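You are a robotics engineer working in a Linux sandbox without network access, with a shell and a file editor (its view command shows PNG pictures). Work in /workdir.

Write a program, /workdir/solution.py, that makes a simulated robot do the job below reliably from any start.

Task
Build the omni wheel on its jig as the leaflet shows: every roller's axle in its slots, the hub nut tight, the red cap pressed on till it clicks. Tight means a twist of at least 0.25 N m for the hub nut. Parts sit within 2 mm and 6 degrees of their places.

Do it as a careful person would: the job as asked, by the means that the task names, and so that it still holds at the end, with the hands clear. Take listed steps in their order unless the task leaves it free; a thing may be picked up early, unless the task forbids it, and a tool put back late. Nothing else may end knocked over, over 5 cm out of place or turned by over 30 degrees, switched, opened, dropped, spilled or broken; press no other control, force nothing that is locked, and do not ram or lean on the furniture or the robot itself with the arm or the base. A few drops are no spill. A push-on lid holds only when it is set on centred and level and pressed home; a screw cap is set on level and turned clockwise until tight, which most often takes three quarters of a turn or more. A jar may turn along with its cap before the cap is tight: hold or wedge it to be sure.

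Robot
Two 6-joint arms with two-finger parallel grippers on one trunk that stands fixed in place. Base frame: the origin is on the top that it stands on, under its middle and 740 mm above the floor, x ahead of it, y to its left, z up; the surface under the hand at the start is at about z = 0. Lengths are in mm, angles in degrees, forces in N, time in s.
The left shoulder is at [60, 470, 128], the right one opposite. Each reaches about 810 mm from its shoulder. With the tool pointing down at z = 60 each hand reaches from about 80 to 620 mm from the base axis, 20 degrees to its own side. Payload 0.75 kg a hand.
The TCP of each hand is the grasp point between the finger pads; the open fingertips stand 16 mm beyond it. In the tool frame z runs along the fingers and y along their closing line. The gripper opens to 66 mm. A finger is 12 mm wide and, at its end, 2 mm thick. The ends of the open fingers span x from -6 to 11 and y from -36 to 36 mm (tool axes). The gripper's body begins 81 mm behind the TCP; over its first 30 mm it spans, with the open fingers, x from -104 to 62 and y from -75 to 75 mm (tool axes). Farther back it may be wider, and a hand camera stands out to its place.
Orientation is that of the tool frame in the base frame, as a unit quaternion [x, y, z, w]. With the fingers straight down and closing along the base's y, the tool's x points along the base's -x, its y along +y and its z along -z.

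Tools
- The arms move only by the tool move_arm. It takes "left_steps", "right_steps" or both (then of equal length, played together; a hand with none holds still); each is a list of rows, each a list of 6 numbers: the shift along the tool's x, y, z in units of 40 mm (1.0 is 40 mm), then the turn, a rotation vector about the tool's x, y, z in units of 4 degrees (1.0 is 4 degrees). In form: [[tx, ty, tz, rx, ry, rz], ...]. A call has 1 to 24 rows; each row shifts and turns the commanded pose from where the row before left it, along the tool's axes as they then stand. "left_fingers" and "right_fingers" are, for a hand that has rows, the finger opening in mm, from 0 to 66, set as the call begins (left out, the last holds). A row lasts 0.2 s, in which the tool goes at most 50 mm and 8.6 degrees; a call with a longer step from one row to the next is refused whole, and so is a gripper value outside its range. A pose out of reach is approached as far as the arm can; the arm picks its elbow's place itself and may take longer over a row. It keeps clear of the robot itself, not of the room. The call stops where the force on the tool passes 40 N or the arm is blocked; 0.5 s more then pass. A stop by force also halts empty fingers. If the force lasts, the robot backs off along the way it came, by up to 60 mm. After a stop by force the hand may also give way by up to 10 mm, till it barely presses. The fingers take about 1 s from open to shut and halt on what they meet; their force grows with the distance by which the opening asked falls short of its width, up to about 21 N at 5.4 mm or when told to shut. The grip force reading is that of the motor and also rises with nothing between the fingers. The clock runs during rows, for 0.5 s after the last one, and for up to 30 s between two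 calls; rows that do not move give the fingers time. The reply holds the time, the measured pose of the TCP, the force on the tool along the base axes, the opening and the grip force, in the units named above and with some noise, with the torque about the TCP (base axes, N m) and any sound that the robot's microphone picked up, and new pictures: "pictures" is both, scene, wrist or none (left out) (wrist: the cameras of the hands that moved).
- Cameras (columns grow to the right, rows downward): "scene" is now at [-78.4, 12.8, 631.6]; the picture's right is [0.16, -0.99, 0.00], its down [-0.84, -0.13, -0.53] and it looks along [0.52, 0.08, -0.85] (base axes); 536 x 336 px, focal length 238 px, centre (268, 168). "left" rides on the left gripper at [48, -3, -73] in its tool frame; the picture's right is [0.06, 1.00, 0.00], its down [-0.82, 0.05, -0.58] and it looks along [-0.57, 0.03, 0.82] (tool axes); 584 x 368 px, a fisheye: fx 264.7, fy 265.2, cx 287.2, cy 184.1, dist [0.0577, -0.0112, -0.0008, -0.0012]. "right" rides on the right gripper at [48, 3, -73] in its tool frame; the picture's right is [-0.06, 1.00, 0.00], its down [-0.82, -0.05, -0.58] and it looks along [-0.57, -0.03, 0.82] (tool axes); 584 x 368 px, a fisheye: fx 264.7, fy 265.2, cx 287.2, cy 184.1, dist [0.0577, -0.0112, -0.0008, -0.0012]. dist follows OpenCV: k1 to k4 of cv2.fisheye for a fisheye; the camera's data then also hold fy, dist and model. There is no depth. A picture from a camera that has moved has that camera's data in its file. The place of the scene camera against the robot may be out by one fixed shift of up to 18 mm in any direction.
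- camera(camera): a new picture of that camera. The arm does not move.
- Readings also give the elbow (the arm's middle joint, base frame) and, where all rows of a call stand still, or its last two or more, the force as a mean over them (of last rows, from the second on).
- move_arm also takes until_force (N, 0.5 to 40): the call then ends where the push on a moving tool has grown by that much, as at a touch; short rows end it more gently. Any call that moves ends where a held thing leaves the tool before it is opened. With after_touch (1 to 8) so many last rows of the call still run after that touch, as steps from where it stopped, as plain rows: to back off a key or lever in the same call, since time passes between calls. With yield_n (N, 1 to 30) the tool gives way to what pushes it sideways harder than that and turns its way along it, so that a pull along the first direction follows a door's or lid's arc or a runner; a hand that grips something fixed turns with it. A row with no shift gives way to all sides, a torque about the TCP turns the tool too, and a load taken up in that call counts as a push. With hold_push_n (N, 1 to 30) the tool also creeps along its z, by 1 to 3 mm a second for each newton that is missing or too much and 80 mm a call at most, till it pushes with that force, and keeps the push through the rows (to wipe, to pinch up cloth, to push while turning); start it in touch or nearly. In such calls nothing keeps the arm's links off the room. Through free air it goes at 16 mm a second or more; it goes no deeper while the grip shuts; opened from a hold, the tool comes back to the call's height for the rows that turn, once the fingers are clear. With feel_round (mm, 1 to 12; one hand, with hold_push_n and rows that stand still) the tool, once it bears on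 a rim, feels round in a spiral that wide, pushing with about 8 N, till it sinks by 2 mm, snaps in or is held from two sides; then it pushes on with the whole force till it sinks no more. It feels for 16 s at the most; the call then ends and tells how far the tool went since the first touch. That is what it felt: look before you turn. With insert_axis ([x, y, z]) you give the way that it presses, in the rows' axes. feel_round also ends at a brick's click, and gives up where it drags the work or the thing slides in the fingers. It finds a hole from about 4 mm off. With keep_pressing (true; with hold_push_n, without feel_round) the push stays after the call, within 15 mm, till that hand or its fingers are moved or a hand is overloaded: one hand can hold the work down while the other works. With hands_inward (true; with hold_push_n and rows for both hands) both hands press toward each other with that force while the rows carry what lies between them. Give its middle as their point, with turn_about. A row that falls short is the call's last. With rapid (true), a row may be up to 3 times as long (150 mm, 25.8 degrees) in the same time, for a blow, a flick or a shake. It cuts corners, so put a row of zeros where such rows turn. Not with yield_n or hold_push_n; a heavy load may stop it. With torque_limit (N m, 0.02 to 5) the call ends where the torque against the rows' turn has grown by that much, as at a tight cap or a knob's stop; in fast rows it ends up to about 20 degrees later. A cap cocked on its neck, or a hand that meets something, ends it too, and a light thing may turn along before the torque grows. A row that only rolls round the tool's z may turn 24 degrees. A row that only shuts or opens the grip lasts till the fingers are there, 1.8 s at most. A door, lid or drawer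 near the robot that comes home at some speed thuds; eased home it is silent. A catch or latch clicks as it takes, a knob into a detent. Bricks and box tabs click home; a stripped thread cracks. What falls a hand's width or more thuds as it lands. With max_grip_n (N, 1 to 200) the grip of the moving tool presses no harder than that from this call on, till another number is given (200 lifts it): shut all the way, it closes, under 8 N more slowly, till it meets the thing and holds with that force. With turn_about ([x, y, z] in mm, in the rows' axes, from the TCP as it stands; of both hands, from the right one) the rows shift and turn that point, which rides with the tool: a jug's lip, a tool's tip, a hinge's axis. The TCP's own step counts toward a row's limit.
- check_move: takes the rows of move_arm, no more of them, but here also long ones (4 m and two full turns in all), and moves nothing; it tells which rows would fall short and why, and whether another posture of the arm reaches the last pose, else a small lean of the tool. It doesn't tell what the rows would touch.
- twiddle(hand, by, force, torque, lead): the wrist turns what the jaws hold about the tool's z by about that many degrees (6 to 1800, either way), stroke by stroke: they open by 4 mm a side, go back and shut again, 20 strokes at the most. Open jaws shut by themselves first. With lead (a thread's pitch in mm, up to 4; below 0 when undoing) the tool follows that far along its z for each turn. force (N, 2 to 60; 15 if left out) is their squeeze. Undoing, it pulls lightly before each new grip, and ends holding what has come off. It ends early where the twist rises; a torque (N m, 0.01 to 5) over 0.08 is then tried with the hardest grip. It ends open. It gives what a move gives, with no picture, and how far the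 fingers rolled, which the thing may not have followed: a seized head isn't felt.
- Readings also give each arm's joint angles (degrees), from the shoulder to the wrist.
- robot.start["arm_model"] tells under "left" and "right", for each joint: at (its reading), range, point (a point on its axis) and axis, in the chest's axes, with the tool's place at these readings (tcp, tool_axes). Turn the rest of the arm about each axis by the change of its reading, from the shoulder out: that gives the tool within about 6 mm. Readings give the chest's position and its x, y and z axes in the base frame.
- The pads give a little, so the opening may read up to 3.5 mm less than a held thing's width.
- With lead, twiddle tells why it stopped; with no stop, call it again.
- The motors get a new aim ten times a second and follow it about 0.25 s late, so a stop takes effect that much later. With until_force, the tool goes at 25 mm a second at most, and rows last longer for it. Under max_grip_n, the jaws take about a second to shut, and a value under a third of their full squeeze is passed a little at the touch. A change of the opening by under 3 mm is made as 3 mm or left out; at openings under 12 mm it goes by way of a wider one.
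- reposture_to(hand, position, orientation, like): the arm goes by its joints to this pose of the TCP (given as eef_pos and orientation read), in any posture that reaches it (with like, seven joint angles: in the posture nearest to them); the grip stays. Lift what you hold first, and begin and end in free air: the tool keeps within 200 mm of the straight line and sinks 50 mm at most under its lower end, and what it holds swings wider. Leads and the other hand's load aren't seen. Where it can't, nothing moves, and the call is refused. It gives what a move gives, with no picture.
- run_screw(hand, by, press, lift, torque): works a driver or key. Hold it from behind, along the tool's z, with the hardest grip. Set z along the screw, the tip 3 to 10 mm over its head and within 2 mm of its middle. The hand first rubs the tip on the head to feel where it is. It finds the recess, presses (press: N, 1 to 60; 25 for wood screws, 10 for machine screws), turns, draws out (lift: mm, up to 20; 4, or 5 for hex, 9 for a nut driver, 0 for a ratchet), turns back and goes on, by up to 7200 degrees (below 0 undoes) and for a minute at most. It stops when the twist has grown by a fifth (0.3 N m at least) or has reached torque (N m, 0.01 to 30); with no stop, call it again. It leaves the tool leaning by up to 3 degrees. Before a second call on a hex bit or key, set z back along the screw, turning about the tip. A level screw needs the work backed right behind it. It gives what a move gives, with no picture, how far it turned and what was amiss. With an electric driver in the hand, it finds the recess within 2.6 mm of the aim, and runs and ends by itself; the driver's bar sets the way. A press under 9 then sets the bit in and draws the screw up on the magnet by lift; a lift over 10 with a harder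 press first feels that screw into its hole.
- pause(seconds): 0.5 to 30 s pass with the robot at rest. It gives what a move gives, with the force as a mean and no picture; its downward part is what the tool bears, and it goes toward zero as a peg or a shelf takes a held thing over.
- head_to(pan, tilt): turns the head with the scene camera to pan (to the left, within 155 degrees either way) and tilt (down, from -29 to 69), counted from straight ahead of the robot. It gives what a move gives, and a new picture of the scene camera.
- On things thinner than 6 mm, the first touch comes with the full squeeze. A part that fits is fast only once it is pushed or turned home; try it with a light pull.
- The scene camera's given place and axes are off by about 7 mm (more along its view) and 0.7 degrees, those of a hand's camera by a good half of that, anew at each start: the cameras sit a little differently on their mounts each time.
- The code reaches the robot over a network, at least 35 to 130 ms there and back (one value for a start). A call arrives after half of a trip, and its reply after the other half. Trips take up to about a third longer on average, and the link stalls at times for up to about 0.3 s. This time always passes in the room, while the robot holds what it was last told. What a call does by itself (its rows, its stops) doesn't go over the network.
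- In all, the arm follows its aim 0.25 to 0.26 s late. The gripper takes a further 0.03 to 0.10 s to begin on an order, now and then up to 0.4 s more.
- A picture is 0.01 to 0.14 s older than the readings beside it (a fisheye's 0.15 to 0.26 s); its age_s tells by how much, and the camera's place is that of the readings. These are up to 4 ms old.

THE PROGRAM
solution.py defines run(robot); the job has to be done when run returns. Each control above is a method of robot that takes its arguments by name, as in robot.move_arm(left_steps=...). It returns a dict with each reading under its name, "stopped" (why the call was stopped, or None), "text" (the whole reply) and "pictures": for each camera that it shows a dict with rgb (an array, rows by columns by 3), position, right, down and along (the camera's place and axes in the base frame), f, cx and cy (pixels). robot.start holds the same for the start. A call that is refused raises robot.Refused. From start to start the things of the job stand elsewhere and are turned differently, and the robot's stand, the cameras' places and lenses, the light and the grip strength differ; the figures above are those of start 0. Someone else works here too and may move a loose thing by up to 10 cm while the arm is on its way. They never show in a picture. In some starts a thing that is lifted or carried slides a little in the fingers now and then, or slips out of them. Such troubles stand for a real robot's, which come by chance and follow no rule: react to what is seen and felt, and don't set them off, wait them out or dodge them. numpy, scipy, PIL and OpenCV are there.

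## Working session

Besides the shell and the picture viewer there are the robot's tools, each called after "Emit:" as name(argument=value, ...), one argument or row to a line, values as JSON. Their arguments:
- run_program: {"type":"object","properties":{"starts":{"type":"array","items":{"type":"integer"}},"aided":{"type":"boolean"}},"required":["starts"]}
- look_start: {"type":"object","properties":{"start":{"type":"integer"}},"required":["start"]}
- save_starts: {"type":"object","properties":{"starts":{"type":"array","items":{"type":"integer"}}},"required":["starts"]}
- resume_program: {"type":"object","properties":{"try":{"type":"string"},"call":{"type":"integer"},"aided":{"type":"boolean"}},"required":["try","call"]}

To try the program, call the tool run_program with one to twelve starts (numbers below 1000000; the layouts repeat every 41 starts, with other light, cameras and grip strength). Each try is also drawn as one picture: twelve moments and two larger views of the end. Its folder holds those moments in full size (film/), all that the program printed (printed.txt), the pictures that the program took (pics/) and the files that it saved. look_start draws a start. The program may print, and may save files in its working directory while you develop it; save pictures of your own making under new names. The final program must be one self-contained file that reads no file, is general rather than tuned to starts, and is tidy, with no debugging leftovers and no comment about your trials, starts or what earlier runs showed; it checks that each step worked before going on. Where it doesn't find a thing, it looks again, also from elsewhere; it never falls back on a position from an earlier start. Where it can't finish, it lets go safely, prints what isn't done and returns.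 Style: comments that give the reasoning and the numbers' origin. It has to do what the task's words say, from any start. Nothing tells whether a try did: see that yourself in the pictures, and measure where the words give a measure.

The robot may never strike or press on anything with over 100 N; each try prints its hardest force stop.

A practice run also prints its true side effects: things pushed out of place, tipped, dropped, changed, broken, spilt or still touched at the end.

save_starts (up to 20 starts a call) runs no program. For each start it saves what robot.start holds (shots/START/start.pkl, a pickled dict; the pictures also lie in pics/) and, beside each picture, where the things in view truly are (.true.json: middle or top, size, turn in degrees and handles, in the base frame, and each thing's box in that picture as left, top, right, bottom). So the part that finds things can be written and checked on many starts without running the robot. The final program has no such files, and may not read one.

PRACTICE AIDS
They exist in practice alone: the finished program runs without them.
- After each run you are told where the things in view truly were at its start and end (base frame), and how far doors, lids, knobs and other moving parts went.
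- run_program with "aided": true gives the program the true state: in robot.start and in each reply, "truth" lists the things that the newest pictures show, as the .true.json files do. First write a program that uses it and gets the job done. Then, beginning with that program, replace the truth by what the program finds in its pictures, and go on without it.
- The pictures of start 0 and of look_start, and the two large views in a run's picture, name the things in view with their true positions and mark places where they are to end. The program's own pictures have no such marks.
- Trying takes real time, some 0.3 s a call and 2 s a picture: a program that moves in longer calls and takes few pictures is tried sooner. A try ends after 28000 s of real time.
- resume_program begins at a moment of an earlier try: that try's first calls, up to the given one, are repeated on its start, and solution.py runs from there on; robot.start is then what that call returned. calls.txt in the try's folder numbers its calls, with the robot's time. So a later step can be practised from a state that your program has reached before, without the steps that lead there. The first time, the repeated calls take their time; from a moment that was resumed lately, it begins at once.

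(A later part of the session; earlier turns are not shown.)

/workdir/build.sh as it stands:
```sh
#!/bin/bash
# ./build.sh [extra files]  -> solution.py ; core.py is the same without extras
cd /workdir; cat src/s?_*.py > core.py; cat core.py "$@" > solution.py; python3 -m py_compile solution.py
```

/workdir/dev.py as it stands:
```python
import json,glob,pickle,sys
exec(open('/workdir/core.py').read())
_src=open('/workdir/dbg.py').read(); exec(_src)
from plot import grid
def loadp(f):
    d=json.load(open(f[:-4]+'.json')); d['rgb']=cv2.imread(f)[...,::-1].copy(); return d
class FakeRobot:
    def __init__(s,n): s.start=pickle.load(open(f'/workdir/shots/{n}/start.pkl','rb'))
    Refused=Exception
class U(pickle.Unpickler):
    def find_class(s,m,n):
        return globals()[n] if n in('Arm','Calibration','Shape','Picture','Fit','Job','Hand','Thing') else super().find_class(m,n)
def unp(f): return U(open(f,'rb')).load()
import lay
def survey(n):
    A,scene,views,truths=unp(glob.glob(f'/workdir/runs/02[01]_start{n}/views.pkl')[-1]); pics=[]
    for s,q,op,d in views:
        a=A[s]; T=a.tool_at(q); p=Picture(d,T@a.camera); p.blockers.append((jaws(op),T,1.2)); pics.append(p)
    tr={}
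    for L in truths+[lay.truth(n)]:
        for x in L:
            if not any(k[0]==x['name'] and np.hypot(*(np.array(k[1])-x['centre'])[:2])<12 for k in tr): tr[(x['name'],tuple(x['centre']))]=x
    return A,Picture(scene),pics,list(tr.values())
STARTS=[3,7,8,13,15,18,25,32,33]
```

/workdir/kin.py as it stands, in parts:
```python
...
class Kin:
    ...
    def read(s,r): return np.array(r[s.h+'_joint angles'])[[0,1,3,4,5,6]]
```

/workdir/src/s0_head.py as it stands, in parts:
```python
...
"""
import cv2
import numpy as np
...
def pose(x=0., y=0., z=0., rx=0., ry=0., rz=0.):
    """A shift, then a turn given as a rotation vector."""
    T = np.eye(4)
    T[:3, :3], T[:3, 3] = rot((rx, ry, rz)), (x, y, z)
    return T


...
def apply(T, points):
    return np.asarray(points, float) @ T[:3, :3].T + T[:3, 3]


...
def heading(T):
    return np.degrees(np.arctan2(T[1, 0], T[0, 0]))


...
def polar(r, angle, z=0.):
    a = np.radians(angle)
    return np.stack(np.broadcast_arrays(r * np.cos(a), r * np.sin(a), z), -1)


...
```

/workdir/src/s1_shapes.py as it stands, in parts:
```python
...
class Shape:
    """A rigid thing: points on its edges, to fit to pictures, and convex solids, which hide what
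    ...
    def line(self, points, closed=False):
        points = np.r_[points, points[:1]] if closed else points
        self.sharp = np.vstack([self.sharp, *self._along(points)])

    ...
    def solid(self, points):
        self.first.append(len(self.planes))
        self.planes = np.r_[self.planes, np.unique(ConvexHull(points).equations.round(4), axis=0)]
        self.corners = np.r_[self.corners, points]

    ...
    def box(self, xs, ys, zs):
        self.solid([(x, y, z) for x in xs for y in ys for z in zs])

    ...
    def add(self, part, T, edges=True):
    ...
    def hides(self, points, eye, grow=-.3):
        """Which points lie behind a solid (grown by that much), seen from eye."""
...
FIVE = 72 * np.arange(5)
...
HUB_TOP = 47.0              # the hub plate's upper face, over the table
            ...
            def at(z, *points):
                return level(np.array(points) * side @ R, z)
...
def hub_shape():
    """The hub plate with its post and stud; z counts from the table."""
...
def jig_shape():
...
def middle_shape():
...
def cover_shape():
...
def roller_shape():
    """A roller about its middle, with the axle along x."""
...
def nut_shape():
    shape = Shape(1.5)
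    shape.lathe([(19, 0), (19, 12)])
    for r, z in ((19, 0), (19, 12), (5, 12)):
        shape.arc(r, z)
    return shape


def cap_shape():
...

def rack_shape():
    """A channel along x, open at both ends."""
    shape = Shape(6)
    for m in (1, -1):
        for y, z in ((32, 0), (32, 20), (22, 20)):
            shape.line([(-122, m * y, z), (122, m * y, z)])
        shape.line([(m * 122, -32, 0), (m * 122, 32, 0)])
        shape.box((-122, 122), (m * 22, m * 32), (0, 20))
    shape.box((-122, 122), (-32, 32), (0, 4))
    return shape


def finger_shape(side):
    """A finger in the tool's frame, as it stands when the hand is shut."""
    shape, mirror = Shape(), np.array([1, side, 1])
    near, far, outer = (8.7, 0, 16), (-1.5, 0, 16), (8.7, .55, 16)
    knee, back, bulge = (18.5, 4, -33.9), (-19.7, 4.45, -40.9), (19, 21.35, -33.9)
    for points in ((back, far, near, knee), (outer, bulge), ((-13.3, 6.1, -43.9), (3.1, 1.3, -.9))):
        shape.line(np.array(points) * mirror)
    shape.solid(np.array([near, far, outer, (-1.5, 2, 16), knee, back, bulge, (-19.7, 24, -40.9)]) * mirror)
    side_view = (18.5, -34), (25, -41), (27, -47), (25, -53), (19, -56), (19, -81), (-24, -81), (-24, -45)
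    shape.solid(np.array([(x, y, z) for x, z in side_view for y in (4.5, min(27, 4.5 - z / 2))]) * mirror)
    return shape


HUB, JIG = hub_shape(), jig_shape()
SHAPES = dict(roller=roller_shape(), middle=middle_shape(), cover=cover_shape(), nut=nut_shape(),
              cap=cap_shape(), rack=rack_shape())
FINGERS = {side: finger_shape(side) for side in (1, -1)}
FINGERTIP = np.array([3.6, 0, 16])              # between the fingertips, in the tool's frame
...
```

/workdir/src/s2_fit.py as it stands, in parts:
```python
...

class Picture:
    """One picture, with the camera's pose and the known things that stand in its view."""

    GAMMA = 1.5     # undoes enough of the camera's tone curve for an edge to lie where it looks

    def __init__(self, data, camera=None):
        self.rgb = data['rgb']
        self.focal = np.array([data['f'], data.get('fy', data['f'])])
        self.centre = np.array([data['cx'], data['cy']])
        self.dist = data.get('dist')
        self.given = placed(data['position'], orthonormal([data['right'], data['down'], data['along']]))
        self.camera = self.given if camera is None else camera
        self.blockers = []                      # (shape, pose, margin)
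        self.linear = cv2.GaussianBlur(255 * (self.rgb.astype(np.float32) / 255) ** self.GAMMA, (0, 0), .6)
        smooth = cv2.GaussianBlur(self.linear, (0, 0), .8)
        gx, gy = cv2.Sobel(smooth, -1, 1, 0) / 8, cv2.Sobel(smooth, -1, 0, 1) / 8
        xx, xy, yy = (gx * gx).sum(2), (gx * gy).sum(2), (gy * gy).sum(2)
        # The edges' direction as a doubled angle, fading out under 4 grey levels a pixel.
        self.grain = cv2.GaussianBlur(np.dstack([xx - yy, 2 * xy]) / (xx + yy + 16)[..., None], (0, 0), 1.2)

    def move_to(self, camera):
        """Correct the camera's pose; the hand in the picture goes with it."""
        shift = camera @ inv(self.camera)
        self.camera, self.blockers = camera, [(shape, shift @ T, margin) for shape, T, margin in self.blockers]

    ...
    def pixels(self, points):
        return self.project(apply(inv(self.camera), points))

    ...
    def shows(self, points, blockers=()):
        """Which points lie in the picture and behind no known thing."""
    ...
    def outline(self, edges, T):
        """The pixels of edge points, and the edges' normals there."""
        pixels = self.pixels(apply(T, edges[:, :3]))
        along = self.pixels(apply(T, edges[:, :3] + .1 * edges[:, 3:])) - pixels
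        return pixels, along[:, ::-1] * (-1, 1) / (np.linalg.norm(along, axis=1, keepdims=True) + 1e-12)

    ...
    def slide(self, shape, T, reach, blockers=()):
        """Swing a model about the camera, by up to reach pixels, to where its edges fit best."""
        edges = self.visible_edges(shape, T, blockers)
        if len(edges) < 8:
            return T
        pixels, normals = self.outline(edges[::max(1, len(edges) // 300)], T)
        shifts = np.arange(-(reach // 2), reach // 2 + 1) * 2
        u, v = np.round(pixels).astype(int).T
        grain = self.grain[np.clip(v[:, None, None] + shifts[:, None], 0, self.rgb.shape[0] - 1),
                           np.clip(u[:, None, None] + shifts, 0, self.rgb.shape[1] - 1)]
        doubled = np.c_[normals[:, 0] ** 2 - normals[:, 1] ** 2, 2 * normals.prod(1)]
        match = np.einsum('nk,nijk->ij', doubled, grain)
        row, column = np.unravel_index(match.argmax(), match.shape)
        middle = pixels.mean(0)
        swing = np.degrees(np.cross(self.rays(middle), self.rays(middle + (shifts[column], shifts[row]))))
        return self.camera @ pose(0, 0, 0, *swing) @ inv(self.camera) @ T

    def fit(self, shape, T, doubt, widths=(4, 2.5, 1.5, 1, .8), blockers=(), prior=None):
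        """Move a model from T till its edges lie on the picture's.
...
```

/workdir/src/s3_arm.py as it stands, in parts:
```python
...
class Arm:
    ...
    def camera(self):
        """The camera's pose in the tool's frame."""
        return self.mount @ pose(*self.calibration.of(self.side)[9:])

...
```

View /workdir/v/a.png

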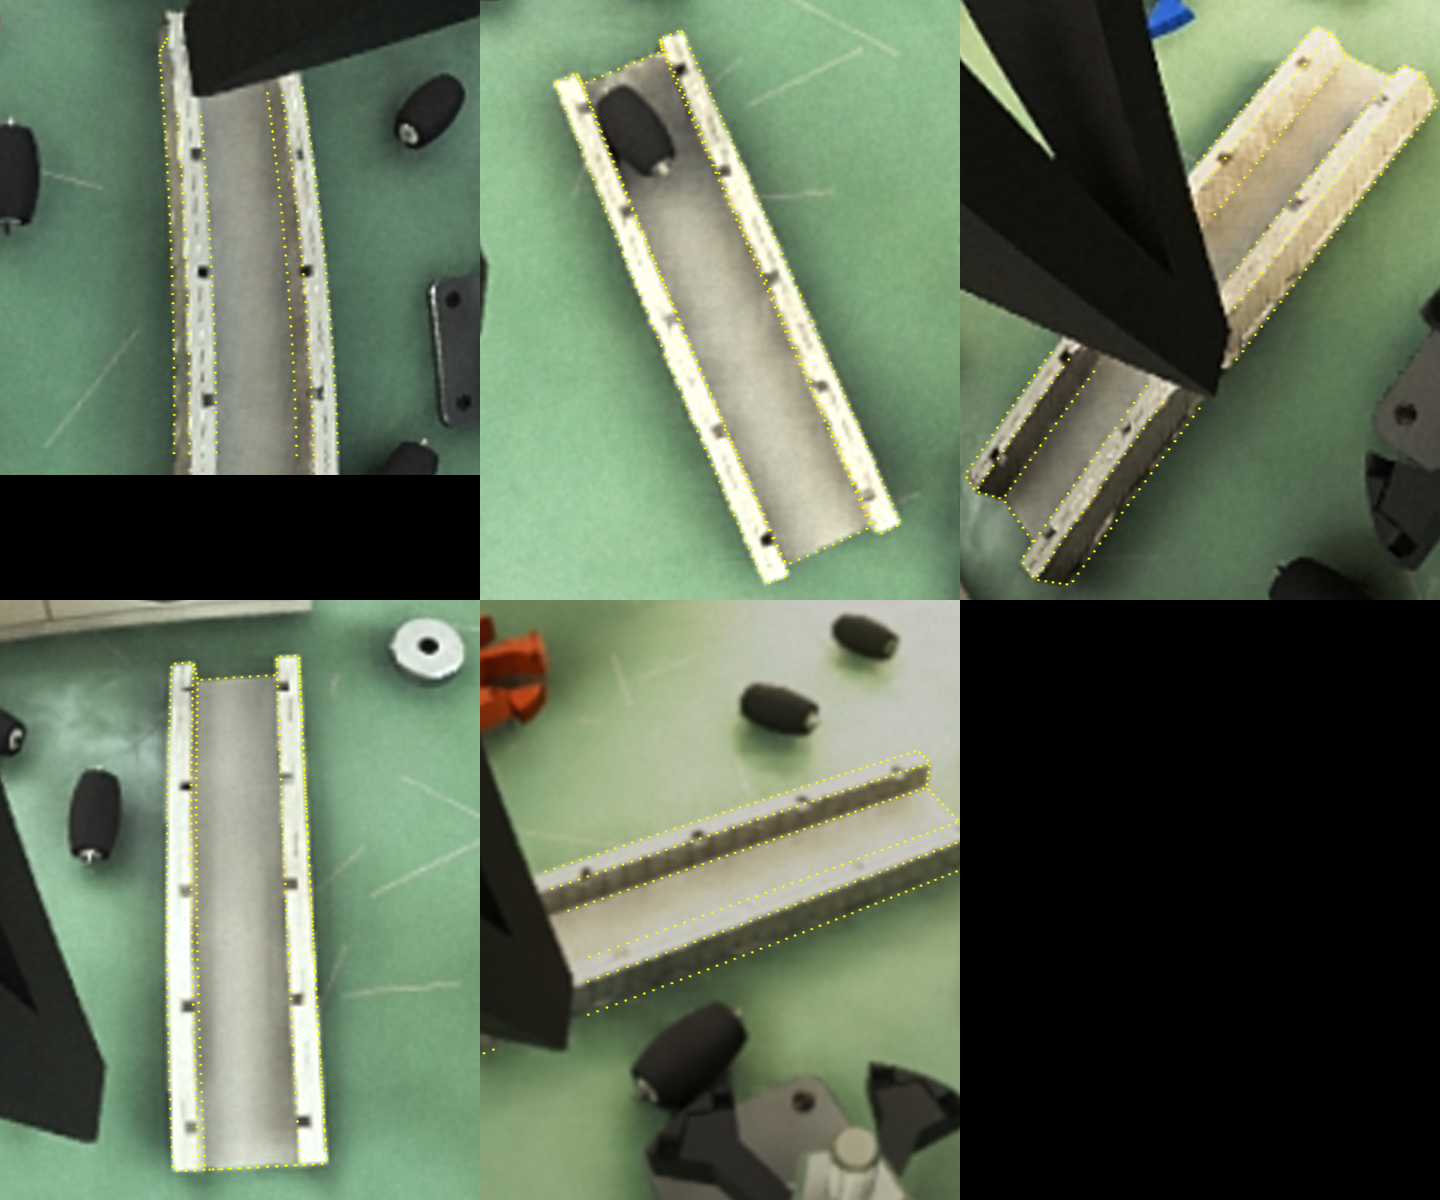

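```bash
cd /workdir && python3 - <<'EOF'
s=open('src/s1_shapes.py').read()
a=s.index('def rack_shape'); b=s.index('def finger_shape')
s=s[:a]+'''def rack_shape():
    """A channel along x, open at both ends."""
    shape = Shape(5)
    half = np.array([(32, 0), (32, 20), (21.4, 20), (21.4, 4)])
    for m in (1, -1):
        for y, z in half:
            shape.line([(-122, m * y, z), (122, m * y, z)])
        shape.line([(m * 122, y, z) for y, z in np.r_[half, half[::-1] * (-1, 1)]], closed=True)
        shape.box((-122, 122), (m * 21.4, m * 32), (0, 20))
    shape.box((-122, 122), (-32, 32), (0, 4))
    return shape


def leaflet_shape():
    """An A3 board that leans back at 60 degrees, from the middle of its foot."""
    shape = Shape(10)
    shape.line([(0, -210, 5), (0, 210, 5), (148, 210, 263), (148, -210, 263)], closed=True)
    shape.solid([(x, y, z) for x, z in ((0, 0), (0, 5), (148, 263), (193, 0)) for y in (-210, 210)])
    return shape


'''+s[b:]
s=s.replace('''HUB, JIG = hub_shape(), jig_shape()
SHAPES = dict(roller=roller_shape(), middle=middle_shape(), cover=cover_shape(), nut=nut_shape(),
              cap=cap_shape(), rack=rack_shape())
''','''HUB, JIG, LEAFLET = hub_shape(), jig_shape(), leaflet_shape()
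SHAPES = dict(roller=roller_shape(), middle=middle_shape(), cover=cover_shape(), nut=nut_shape(),
              cap=cap_shape(), rack=rack_shape(), hub=Shape().add(HUB, pose()).add(JIG, pose()))
''')
open('src/s1_shapes.py','w').write(s)
s=open('src/s2_fit.py').read()
a=s.index('        smooth = cv2.GaussianBlur(self.linear'); b=s.index('    def move_to')
s=s[:a]+'        self.grain = grain_of(self.linear)\n\n'+s[b:]
s=s.replace('''class Picture:
''','''def grain_of(image):
    """The edges' direction as a doubled angle, fading out under 4 grey levels a pixel."""
    smooth = cv2.GaussianBlur(image, (0, 0), .8)
    gx, gy = cv2.Sobel(smooth, -1, 1, 0) / 8, cv2.Sobel(smooth, -1, 0, 1) / 8
    xx, xy, yy = (gx * gx).sum(2), (gx * gy).sum(2), (gy * gy).sum(2)
    return cv2.GaussianBlur(np.dstack([xx - yy, 2 * xy]) / (xx + yy + 16)[..., None], (0, 0), 1.2)


def doubled(normals):
    return np.c_[normals[:, 0] ** 2 - normals[:, 1] ** 2, 2 * normals.prod(1)]


class Picture:
''')
s=s.replace('''        doubled = np.c_[normals[:, 0] ** 2 - normals[:, 1] ** 2, 2 * normals.prod(1)]
        match = np.einsum('nk,nijk->ij', doubled, grain)''','''        match = np.einsum('nk,nijk->ij', doubled(normals), grain)''')
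open('src/s2_fit.py','w').write(s)
EOF
cat > src/s4_see.py <<'EOF'
# ---------------------------------------------------------------------------------------------
# Finding things on the table
# ---------------------------------------------------------------------------------------------

AREA = (-90, 680), (-640, 640)      # x and y of the table, as far as a hand can pick from it
CELL = 2.                           # mm a pixel, in the views from above

# For each kind: its origin's height when it lies on the table, the height of the outline that is
# searched for, the turns to try, and points on its upper faces that show its colour.
Looks = namedtuple('Looks', 'rest plane turns face')
LOOKS = dict(
    roller=Looks(12.5, 12.5, range(0, 180, 15), np.array([(x, y, 8) for x in (-12, -4, 4, 12) for y in (-3, 3)])),
    middle=Looks(0, 27, range(0, 72, 6), np.r_[polar(38, FIVE + 36, 27), polar(54, FIVE + 36, 27)]),
    cover=Looks(0, 8, range(0, 72, 6), np.r_[polar(38, FIVE + 36, 8), polar(54, FIVE + 36, 8)]),
    nut=Looks(0, 12, [0], polar(12, range(0, 360, 45), 12)),
    cap=Looks(0, 11, [0], polar(3, range(0, 360, 90), 13)),
    rack=Looks(0, 20, range(0, 180, 3), np.array([(x, y, 20) for x in range(-112, 113, 25) for y in (-27, 27)])),
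    hub=Looks(0, HUB_TOP, range(0, 72, 6), np.r_[polar(30, FIVE, HUB_TOP), polar(54, FIVE, HUB_TOP)]))


@cache
def templates(kind):
    """A kind's outline from straight above, as a grain kernel for each of its turns."""
    shape, looks, eye = SHAPES[kind], LOOKS[kind], np.array([0, 0, 5000.])
    edges = shape.edges(eye)
    edges = edges[(abs(edges[:, 2] + looks.rest - looks.plane) < 3) & (abs(edges[:, 5]) < .5)]
    edges = edges[~shape.hides(edges[:, :3], eye)]
    half = int(np.hypot(edges[:, 0], edges[:, 1]).max() / CELL) + 1
    kernels = np.zeros((len(looks.turns), 2 * half + 1, 2 * half + 1, 2), np.float32)
    for kernel, turn in zip(kernels, looks.turns):
        u, v = np.round(apply(pose(rz=turn), edges[:, :3])[:, :2].T / CELL).astype(int) + half
        np.add.at(kernel, (v, u), doubled(apply(pose(rz=turn + 90), edges[:, 3:])[:, :2]) / len(edges))
    return kernels


def candidates(picture, kind, most):
    """The poses at which the view from above looks most like a kind's outline."""
    looks, eye = LOOKS[kind], picture.camera[:3, 3]
    span = 1.4 * eye[2]                         # beyond 55 degrees from straight down it is too skewed
    xs, ys = (np.arange(max(low, at - span), min(high, at + span), CELL) for (low, high), at in zip(AREA, eye))
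    points = np.stack(np.broadcast_arrays(xs, ys[:, None], looks.plane), -1)
    view = cv2.remap(picture.linear, picture.pixels(points).astype(np.float32), None, cv2.INTER_LINEAR)
    coarse = points[1::3, 1::3]
    shown = picture.shows(coarse.reshape(-1, 3)).reshape(coarse.shape[:2]).astype(np.float32)
    grain = grain_of(view) * cv2.resize(shown, view.shape[1::-1])[..., None]
    match = np.array([sum(cv2.filter2D(grain[..., k], -1, kernel[..., k], borderType=cv2.BORDER_CONSTANT)
                          for k in (0, 1)) for kernel in templates(kind)])
    best = match.max(0)
    rows, columns = np.nonzero((best == cv2.dilate(best, np.ones((9, 9)))) & (best > .15))
    order = np.argsort(-best[rows, columns])[:most]
    return [(pose(xs[u], ys[v], looks.rest, rz=looks.turns[match[:, v, u].argmax()]), best[v, u])
            for v, u in zip(rows[order], columns[order])]
EOF
sed -i 's/^import cv2$/from collections import namedtuple\nfrom functools import cache\n\nimport cv2/' src/s0_head.py; ./build.sh
cat >> dev.py <<'EOF'
KN={'rubber roller':'roller','middle plate':'middle','cover plate':'cover','hub nut':'nut','thread cap':'cap','roller rack':'rack','hub plate':'hub','leaflet':'leaflet'}
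EOF
cat > t.py <<'EOF'
exec(open('dev.py').read())
import time
for n in STARTS:
    A,scene,pics,tr=survey(n); t0=time.time()
    hub=[t['centre'] for t in tr if t['name']=='hub plate'][0]; out=[]
    for X,v in candidates(scene,'hub',6):
        fs=[scene.fit(SHAPES['hub'],scene.slide(SHAPES['hub'],X@pose(rz=t),4),(15,15,15,1,1,4)) for t in FIVE]; f=max(fs,key=lambda f:f.score); h=scene.fit(HUB,X,(15,15,15,1,1,4))
        out.append((round(np.hypot(*(X[:2,3]-hub[:2]))),round(float(v),2),round(f.score,2),round(h.score,2),round(heading(f.pose))))
    print(n,'hub',out[:4]); out=[]
    racks=np.array([t['centre'][:2] for t in tr if t['name']=='roller rack'])
    for X,v in candidates(scene,'rack',8):
        f=scene.fit(SHAPES['rack'],X,(15,15,15,1,1,4)); out.append((round(np.linalg.norm(racks-f.pose[:2,3],axis=1).min()),round(float(v),2),round(f.score,2)))
    print('  rack',out,round(time.time()-t0,1))
EOF
python3 t.py
```

```text
3 hub [(336, 0.49, 0.69, 0.75, -57), (414, 0.36, 0.53, 0.56, -79), (24, 0.34, 0.81, 0.83, 180), (374, 0.17, 0.56, 0.39, 103)]
  rack [(24, 0.77, 0.91), (19, 0.77, 0.93), (31, 0.45, 0.51), (458, 0.4, 0.31), (45, 0.4, 0.48), (81, 0.38, 0.52), (71, 0.37, 0.53), (511, 0.35, 0.41)] 3.3
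7 hub [(394, 0.46, 0.73, 0.8, 140), (336, 0.44, 0.47, 0.5, -167), (8, 0.39, 0.86, 0.84, -180), (73, 0.19, 0.46, 0.46, 69)]
  rack [(13, 0.79, 0.85), (10, 0.76, 0.84), (252, 0.42, 0.33), (61, 0.42, 0.61), (246, 0.41, 0.32), (61, 0.41, 0.62), (37, 0.41, 0.39), (38, 0.41, 0.47)] 3.2
8 hub [(375, 0.42, 0.56, 0.63, -23), (288, 0.42, 0.74, 0.79, -2), (10, 0.39, 0.84, 0.81, 180), (77, 0.19, 0.52, 0.47, 50)]
  rack [(13, 0.83, 0.94), (12, 0.77, 0.93), (69, 0.48, 0.57), (34, 0.47, 0.6), (65, 0.42, 0.5), (131, 0.4, 0.7), (193, 0.4, 0.54), (129, 0.4, 0.7)] 3.3
13 hub [(374, 0.49, 0.73, 0.78, -32), (339, 0.42, 0.54, 0.6, -48), (9, 0.41, 0.85, 0.84, -180), (46, 0.19, 0.51, 0.53, -33)]
  rack [(9, 0.79, 0.9), (13, 0.74, 0.82), (14, 0.7, 0.79), (188, 0.41, 0.6), (55, 0.39, 0.58), (55, 0.39, 0.63), (186, 0.38, 0.57), (57, 0.37, 0.51)] 3.3
15 hub [(365, 0.45, 0.78, 0.84, 93), (318, 0.37, 0.52, 0.55, 1), (6, 0.34, 0.89, 0.9, 180), (222, 0.18, 0.59, 0.61, 139)]
  rack [(5, 0.76, 0.9), (8, 0.75, 0.95), (73, 0.52, 0.76), (57, 0.4, 0.57), (61, 0.4, 0.57), (50, 0.39, 0.6), (49, 0.37, 0.62), (527, 0.32, 0.41)] 3.1
18 hub [(403, 0.39, 0.56, 0.6, -96), (413, 0.37, 0.75, 0.81, 98), (27, 0.37, 0.86, 0.85, 180), (197, 0.16, 0.56, 0.55, -25)]
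  rack [(17, 0.76, 0.96), (15, 0.75, 0.9), (56, 0.42, 0.54), (43, 0.39, 0.52), (74, 0.37, 0.57), (57, 0.37, 0.55), (392, 0.35, 0.39), (53, 0.34, 0.62)] 3.3
25 hub [(332, 0.41, 0.57, 0.62, 2), (424, 0.39, 0.79, 0.84, -54), (9, 0.36, 0.9, 0.89, 180), (410, 0.28, 0.7, 0.74, -18)]
  rack [(8, 0.8, 0.92), (6, 0.76, 0.95), (61, 0.44, 0.54), (49, 0.42, 0.64), (106, 0.38, 0.62), (52, 0.36, 0.58), (55, 0.35, 0.63), (108, 0.34, 0.52)] 3.4
32 hub [(369, 0.46, 0.74, 0.8, -4), (370, 0.38, 0.55, 0.59, -103), (9, 0.38, 0.87, 0.85, -180), (232, 0.18, 0.59, 0.57, -67)]
  rack [(17, 0.75, 0.89), (16, 0.7, 0.91), (12, 0.41, 0.46), (95, 0.41, 0.72), (61, 0.4, 0.49), (42, 0.38, 0.55), (31, 0.38, 0.44), (59, 0.37, 0.41)] 3.2
33 hub [(346, 0.43, 0.51, 0.57, -34), (354, 0.43, 0.69, 0.73, -87), (19, 0.38, 0.83, 0.81, -180), (91, 0.21, 0.52, 0.5, 155)]
  rack [(12, 0.81, 0.9), (10, 0.79, 0.94), (59, 0.45, 0.48), (45, 0.42, 0.59), (370, 0.37, 0.33), (396, 0.36, 0.3), (175, 0.35, 0.59), (47, 0.35, 0.62)] 3.2
```

```bash
cd /workdir && ls && wc -l src/* && cat build.sh && cat src/s0_head.py src/s1_shapes.py
```

```text
__pycache__
an1.py
an2.py
an3.py
base.py
build.sh
core.py
crop.py
dbg.py
dev.py
e1.py
e10.py
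e11.py
e12.py
e13.py
e2.py
e3.py
e4.py
e5.py
e6.py
e7.py
e8.py
e9.py
ex.py
f1.pkl
f1.py
f2.pkl
f2.py
f3.py
f4.pkl
f4.py
f5.py
f6.py
f7.py
f8.py
f9.py
geo.py
kin.py
lay.py
mm.py
mont.py
pics
plot.py
runs
shots
solution.py
src
start0
t.py
trk.py
up.py
v
   98 src/s0_head.py
  264 src/s1_shapes.py
  160 src/s2_fit.py
  280 src/s3_arm.py
   52 src/s4_see.py
  854 total
#!/bin/bash
# ./build.sh [extra files]  -> solution.py ; core.py is the same without extras
cd /workdir; cat src/s?_*.py > core.py; cat core.py "$@" > solution.py; python3 -m py_compile solution.py
"""Build the omni wheel on its jig.

The leaflet's order: five rollers into the hub plate, the middle plate, five rollers into that,
the cover plate, the hub nut, the red cap.

The arms' readings are several millimetres and degrees off, and an axle's slot forgives less than
2 mm. So every part has an edge model, which is fitted to the pictures of the hand cameras: that
calibrates each arm, measures how a part lies in the fingers, aims it, and checks it afterwards.

Lengths are in mm, angles in degrees; a pose is a 4 x 4 matrix.
"""
from collections import namedtuple
from functools import cache

import cv2
import numpy as np
from scipy.spatial import ConvexHull
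from scipy.spatial.transform import Rotation


class Trouble(Exception):
    """A step did not work out."""


# ---------------------------------------------------------------------------------------------
# Poses
# ---------------------------------------------------------------------------------------------

def rot(vector):
    return cv2.Rodrigues(np.radians(np.asarray(vector, float)))[0]


def rotvec(matrix):
    return np.degrees(Rotation.from_matrix(matrix).as_rotvec())


def pose(x=0., y=0., z=0., rx=0., ry=0., rz=0.):
    """A shift, then a turn given as a rotation vector."""
    T = np.eye(4)
    T[:3, :3], T[:3, 3] = rot((rx, ry, rz)), (x, y, z)
    return T


def placed(point, matrix):
    T = np.eye(4)
    T[:3, :3], T[:3, 3] = matrix, point
    return T


def inv(T):
    return placed(-T[:3, :3].T @ T[:3, 3], T[:3, :3].T)


def apply(T, points):
    return np.asarray(points, float) @ T[:3, :3].T + T[:3, 3]


def twist(T):
    """The six numbers that pose() makes T from."""
    return np.r_[T[:3, 3], rotvec(T[:3, :3])]


def raised(T, height):
    return pose(z=height) @ T


def heading(T):
    return np.degrees(np.arctan2(T[1, 0], T[0, 0]))


def tilt(T):
    return np.degrees(np.arccos(np.clip(T[2, 2], -1, 1)))


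def apart(A, B):
    """The level distance between two poses."""
    return np.hypot(*(A[:2, 3] - B[:2, 3]))


def wrap(angle, period=360):
    return (angle + period / 2) % period - period / 2


def polar(r, angle, z=0.):
    a = np.radians(angle)
    return np.stack(np.broadcast_arrays(r * np.cos(a), r * np.sin(a), z), -1)


def level(points, z):
    points = np.array(points, float)
    return np.c_[points[:, :2], np.full(len(points), z)]


def orthonormal(columns):
    u, _, v = np.linalg.svd(np.array(columns, float).T)
    return u @ v


# ---------------------------------------------------------------------------------------------
# Models of the things
# ---------------------------------------------------------------------------------------------

class Shape:
    """A rigid thing: points on its edges, to fit to pictures, and convex solids, which hide what
    lies behind them and which the hand must keep clear of."""

    def __init__(self, step=2.5):
        self.step = step                        # distance between edge points
        self.sharp = np.zeros((0, 6))           # points on sharp edges, with the edge's direction
        self.rings = np.zeros((0, 4))           # round about z: r, z and the profile's direction
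        self.planes = np.zeros((0, 4))          # the solids' faces, solid after solid
        self.first = []                         # each solid's first face
        self.corners = np.zeros((0, 3))
        self.parts = []                         # (shape, pose) whose edges count as this one's

    def _along(self, points):
        points = np.array(points, float)
        for a, b in zip(points[:-1], points[1:]):
            length = np.linalg.norm(b - a)
            n = max(1, round(length / self.step))
            yield np.c_[a + np.outer((np.arange(n) + .5) / n, b - a), np.tile((b - a) / length, (n, 1))]

    def line(self, points, closed=False):
        points = np.r_[points, points[:1]] if closed else points
        self.sharp = np.vstack([self.sharp, *self._along(points)])

    def arc(self, r, z, start=0, end=360, centre=(0, 0, 0)):
        n = max(1, round(np.radians(end - start) * r / self.step))
        a = start + (np.arange(n) + .5) / n * (end - start)
        self.sharp = np.r_[self.sharp, np.c_[polar(r, a, z) + centre, polar(1, a + 90)]]

    def solid(self, points):
        self.first.append(len(self.planes))
        self.planes = np.r_[self.planes, np.unique(ConvexHull(points).equations.round(4), axis=0)]
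        self.corners = np.r_[self.corners, points]

    def prism(self, outline, bottom, top):
        self.solid(np.r_[level(outline, bottom), level(outline, top)])

    def box(self, xs, ys, zs):
        self.solid([(x, y, z) for x in xs for y in ys for z in zs])

    def lathe(self, profile):
        """A round body about z, from its (r, z) profile."""
        self.rings = np.vstack([self.rings, *self._along(profile)])
        self.solid(np.concatenate([polar(r, np.arange(0, 360, 22.5), z) for r, z in profile]))

    def add(self, part, T, edges=True):
        normals = part.planes[:, :3] @ T[:3, :3].T
        self.first += [len(self.planes) + k for k in part.first]
        self.planes = np.r_[self.planes, np.c_[normals, part.planes[:, 3] - normals @ T[:3, 3]]]
        self.corners = np.r_[self.corners, apply(T, part.corners)]
        if edges:
            self.parts.append((part, T))
        return self

    def edges(self, eye):
        """Edge points and directions, with the outlines that the round bodies have from eye."""
        r, z, dr, dz = self.rings.T
        cosine = (r + dr / dz * (eye[2] - z)) / (np.hypot(*eye[:2]) + 1e-6)
        ok = abs(cosine) < .97
        facing, half = np.degrees(np.arctan2(eye[1], eye[0])), np.degrees(np.arccos(cosine[ok]))
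        found = [self.sharp] + [np.c_[polar(r[ok], a, z[ok]), polar(dr[ok], a, dz[ok])]
                                for a in (facing - half, facing + half)]
        for part, T in self.parts:
            e = part.edges(apply(inv(T), eye))
            found.append(np.c_[apply(T, e[:, :3]), e[:, 3:] @ T[:3, :3].T])
        return np.concatenate(found)

    def _heights(self, points):
        planes = self.planes.astype(np.float32)
        return planes[:, :3] @ points.T.astype(np.float32) + planes[:, 3:]

    def hides(self, points, eye, grow=-.3):
        """Which points lie behind a solid (grown by that much), seen from eye."""
        if not self.first or not len(points):
            return np.zeros(len(points), bool)
        e, p = self._heights(eye[None]) - grow, self._heights(points) - grow
        with np.errstate(divide='ignore', invalid='ignore'):
            cross = e / (e - p)                 # where the ray from the eye passes each face
        enter = np.maximum.reduceat(np.where(e > 0, np.where(p > 0, 2, cross), 0), self.first)
        leave = np.minimum.reduceat(np.where((e <= 0) & (p > 0), cross, 1), self.first)
        return (enter < leave).any(0)

    def distance(self, points):
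        """From each point to the nearest solid; it comes out short near the corners."""
        return np.maximum.reduceat(self._heights(points), self.first).min(0)


# All measures below come from fitting these models to hand-camera pictures. A part's z runs up
# from its underside; the corners of the five-sided post and holes lie at 0, 72, ... degrees.
FIVE = 72 * np.arange(5)
WHEEL_RADIUS = 61.7
SLOT_RADIUS = 52.0          # from the wheel's axis to a roller's middle
HUB_TOP = 47.0              # the hub plate's upper face, over the table
MIDDLE_TOP = 27.3           # the middle plate's slotted face, over its underside
AXLE_DEPTH = 3.2            # a seated axle's middle, under the slotted face
STUD_TOP = 113.5


def add_spider(shape, turn, stem, gap, disc, bottom, top, slotted=False):
    """Five arms: stems of half width stem, whose heads leave twice gap free for a roller."""
    c, s = np.cos(np.radians(36)), np.sin(np.radians(36))

    def face(u):
        return np.array([u * c + gap * s, u * s - gap * c, 0])

    root, knee = np.array([np.sqrt(disc ** 2 - stem ** 2), stem, 0]), np.array([(gap + stem * c) / s, stem, 0])
    tip, slot_in, slot_out = face(np.sqrt(WHEEL_RADIUS ** 2 - gap ** 2)), face(47.9), face(55.5)
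    head, neck = np.degrees(np.arctan2(tip[1], tip[0])), np.degrees(np.arcsin(stem / disc))
    mirror = np.array([1, -1, 1])
    for angle in turn + FIVE:
        R = rot((0, 0, angle)).T
        for side in (1, mirror):
            def at(z, *points):
                return level(np.array(points) * side @ R, z)
            shape.line(at(bottom, root, knee, tip))
            if slotted:
                shape.line(at(top, root, knee, slot_in, (47.9 / c, 0, 0)))
                shape.line(at(top, slot_out, tip))
            else:
                shape.line(at(top, root, knee, tip))
            for corner in (knee, tip):
                shape.line(np.r_[at(bottom, corner), at(top, corner)])
        for z in (bottom, top):
            shape.arc(WHEEL_RADIUS, z, angle - head, angle + head)
        shape.arc(disc, top if slotted else bottom, angle + neck, angle + 72 - neck)
        inner = root * (.9, 1, 1)
        shape.prism(np.array([inner, knee, knee * mirror, inner * mirror]) @ R, bottom, top)
        shape.prism(np.r_[[knee, knee * mirror], polar(WHEEL_RADIUS, np.linspace(-head, head, 4))] @ R, bottom, top)


def hub_shape():
    """The hub plate with its post and stud; z counts from the table."""
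    shape = Shape()
    add_spider(shape, 0, 5.15, 21.25, 21.7, 30.5, HUB_TOP, slotted=True)
    shape.lathe([(21.7, 18), (21.7, HUB_TOP)])
    shape.arc(21.7, 18)
    post = np.array([polar(15, FIVE, HUB_TOP), polar(15, FIVE, 88.6), polar(11.9, FIVE, 93)])
    for ring in post:
        shape.line(ring, closed=True)
    for k in range(5):
        shape.line(post[:, k])
    shape.solid(post.reshape(-1, 3))
    shape.lathe([(5, 93), (5, STUD_TOP)])
    shape.arc(5, STUD_TOP)
    return shape


def jig_shape():
    shape = Shape()
    x, y, z = 34.3, 74.5, 7.2
    shape.lathe([(30.2, z), (30.2, 18)])
    shape.arc(30.2, z)
    shape.arc(30.2, 18)
    for m in (1, -1):                           # the plate's corners are rounded over 8 mm
        shape.line([(m * x, 8 - y, z), (m * x, y - 8, z)])
        shape.line([(8 - x, m * y, z), (x - 8, m * y, z)])
        for n in (1, -1):
            shape.arc(3.5, z, centre=(m * 24.1, n * 64.2, 0))
    shape.box((-x, x), (-y, y), (0, z))
    return shape


def middle_shape():
    shape = Shape()
    add_spider(shape, 0, 4.35, 22.85, 21.6, 0, 10.8)
    add_spider(shape, 36, 5.2, 21.2, 21.6, 10.8, MIDDLE_TOP, slotted=True)
    shape.lathe([(21.6, 0), (21.6, MIDDLE_TOP)])
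    shape.lathe([(19.7, MIDDLE_TOP), (19.7, 36.3)])
    shape.arc(19.7, 36.3)
    shape.line(polar(15.1, FIVE, 36.3), closed=True)
    return shape


def cover_shape():
    shape = Shape()
    add_spider(shape, 36, 4.25, 22.8, 26.2, 0, 7.7)
    shape.lathe([(26.2, 0), (26.2, 18.5)])
    shape.arc(26.2, 18.5)
    shape.line(polar(15.05, FIVE, 18.5), closed=True)
    return shape


def roller_shape():
    """A roller about its middle, with the axle along x."""
    shape = Shape(1.5)
    t = np.linspace(-1, 1, 7)
    shape.lathe(np.c_[12.48 - 2.84 * t ** 2 - .46 * t ** 4, 19.87 * t])
    for m in (1, -1):
        shape.arc(9.18, m * 19.87)
        shape.arc(5.37, m * 19.87)              # the bright washer
        shape.lathe([(1.95, m * 19.87), (1.95, m * 25)])
        shape.arc(1.95, m * 25)
    return Shape().add(shape, pose(ry=90))


def nut_shape():
    shape = Shape(1.5)
    shape.lathe([(19, 0), (19, 12)])
    for r, z in ((19, 0), (19, 12), (5, 12)):
        shape.arc(r, z)
    return shape


def cap_shape():
    shape = Shape(1.)
    profile = [(9, 0), (9, 11), (6, 14)]
    shape.lathe(profile)
    for r, z in profile:
        shape.arc(r, z)
    return shape


def rack_shape():
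    """A channel along x, open at both ends."""
    shape = Shape(5)
    half = np.array([(32, 0), (32, 20), (21.4, 20), (21.4, 4)])
    for m in (1, -1):
        for y, z in half:
            shape.line([(-122, m * y, z), (122, m * y, z)])
        shape.line([(m * 122, y, z) for y, z in np.r_[half, half[::-1] * (-1, 1)]], closed=True)
        shape.box((-122, 122), (m * 21.4, m * 32), (0, 20))
    shape.box((-122, 122), (-32, 32), (0, 4))
    return shape


def leaflet_shape():
    """An A3 board that leans back at 60 degrees, from the middle of its foot."""
    shape = Shape(10)
    shape.line([(0, -210, 5), (0, 210, 5), (148, 210, 263), (148, -210, 263)], closed=True)
    shape.solid([(x, y, z) for x, z in ((0, 0), (0, 5), (148, 263), (193, 0)) for y in (-210, 210)])
    return shape


def finger_shape(side):
    """A finger in the tool's frame, as it stands when the hand is shut."""
    shape, mirror = Shape(), np.array([1, side, 1])
    near, far, outer = (8.7, 0, 16), (-1.5, 0, 16), (8.7, .55, 16)
    knee, back, bulge = (18.5, 4, -33.9), (-19.7, 4.45, -40.9), (19, 21.35, -33.9)
    for points in ((back, far, near, knee), (outer, bulge), ((-13.3, 6.1, -43.9), (3.1, 1.3, -.9))):
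        shape.line(np.array(points) * mirror)
    shape.solid(np.array([near, far, outer, (-1.5, 2, 16), knee, back, bulge, (-19.7, 24, -40.9)]) * mirror)
    side_view = (18.5, -34), (25, -41), (27, -47), (25, -53), (19, -56), (19, -81), (-24, -81), (-24, -45)
    shape.solid(np.array([(x, y, z) for x, z in side_view for y in (4.5, min(27, 4.5 - z / 2))]) * mirror)
    return shape


HUB, JIG, LEAFLET = hub_shape(), jig_shape(), leaflet_shape()
SHAPES = dict(roller=roller_shape(), middle=middle_shape(), cover=cover_shape(), nut=nut_shape(),
              cap=cap_shape(), rack=rack_shape(), hub=Shape().add(HUB, pose()).add(JIG, pose()))
FINGERS = {side: finger_shape(side) for side in (1, -1)}
FINGERTIP = np.array([3.6, 0, 16])              # between the fingertips, in the tool's frame


def jaws(opening):
    shape = Shape()
    for side, finger in FINGERS.items():
        shape.add(finger, pose(y=side * opening / 2))
    return shape
```

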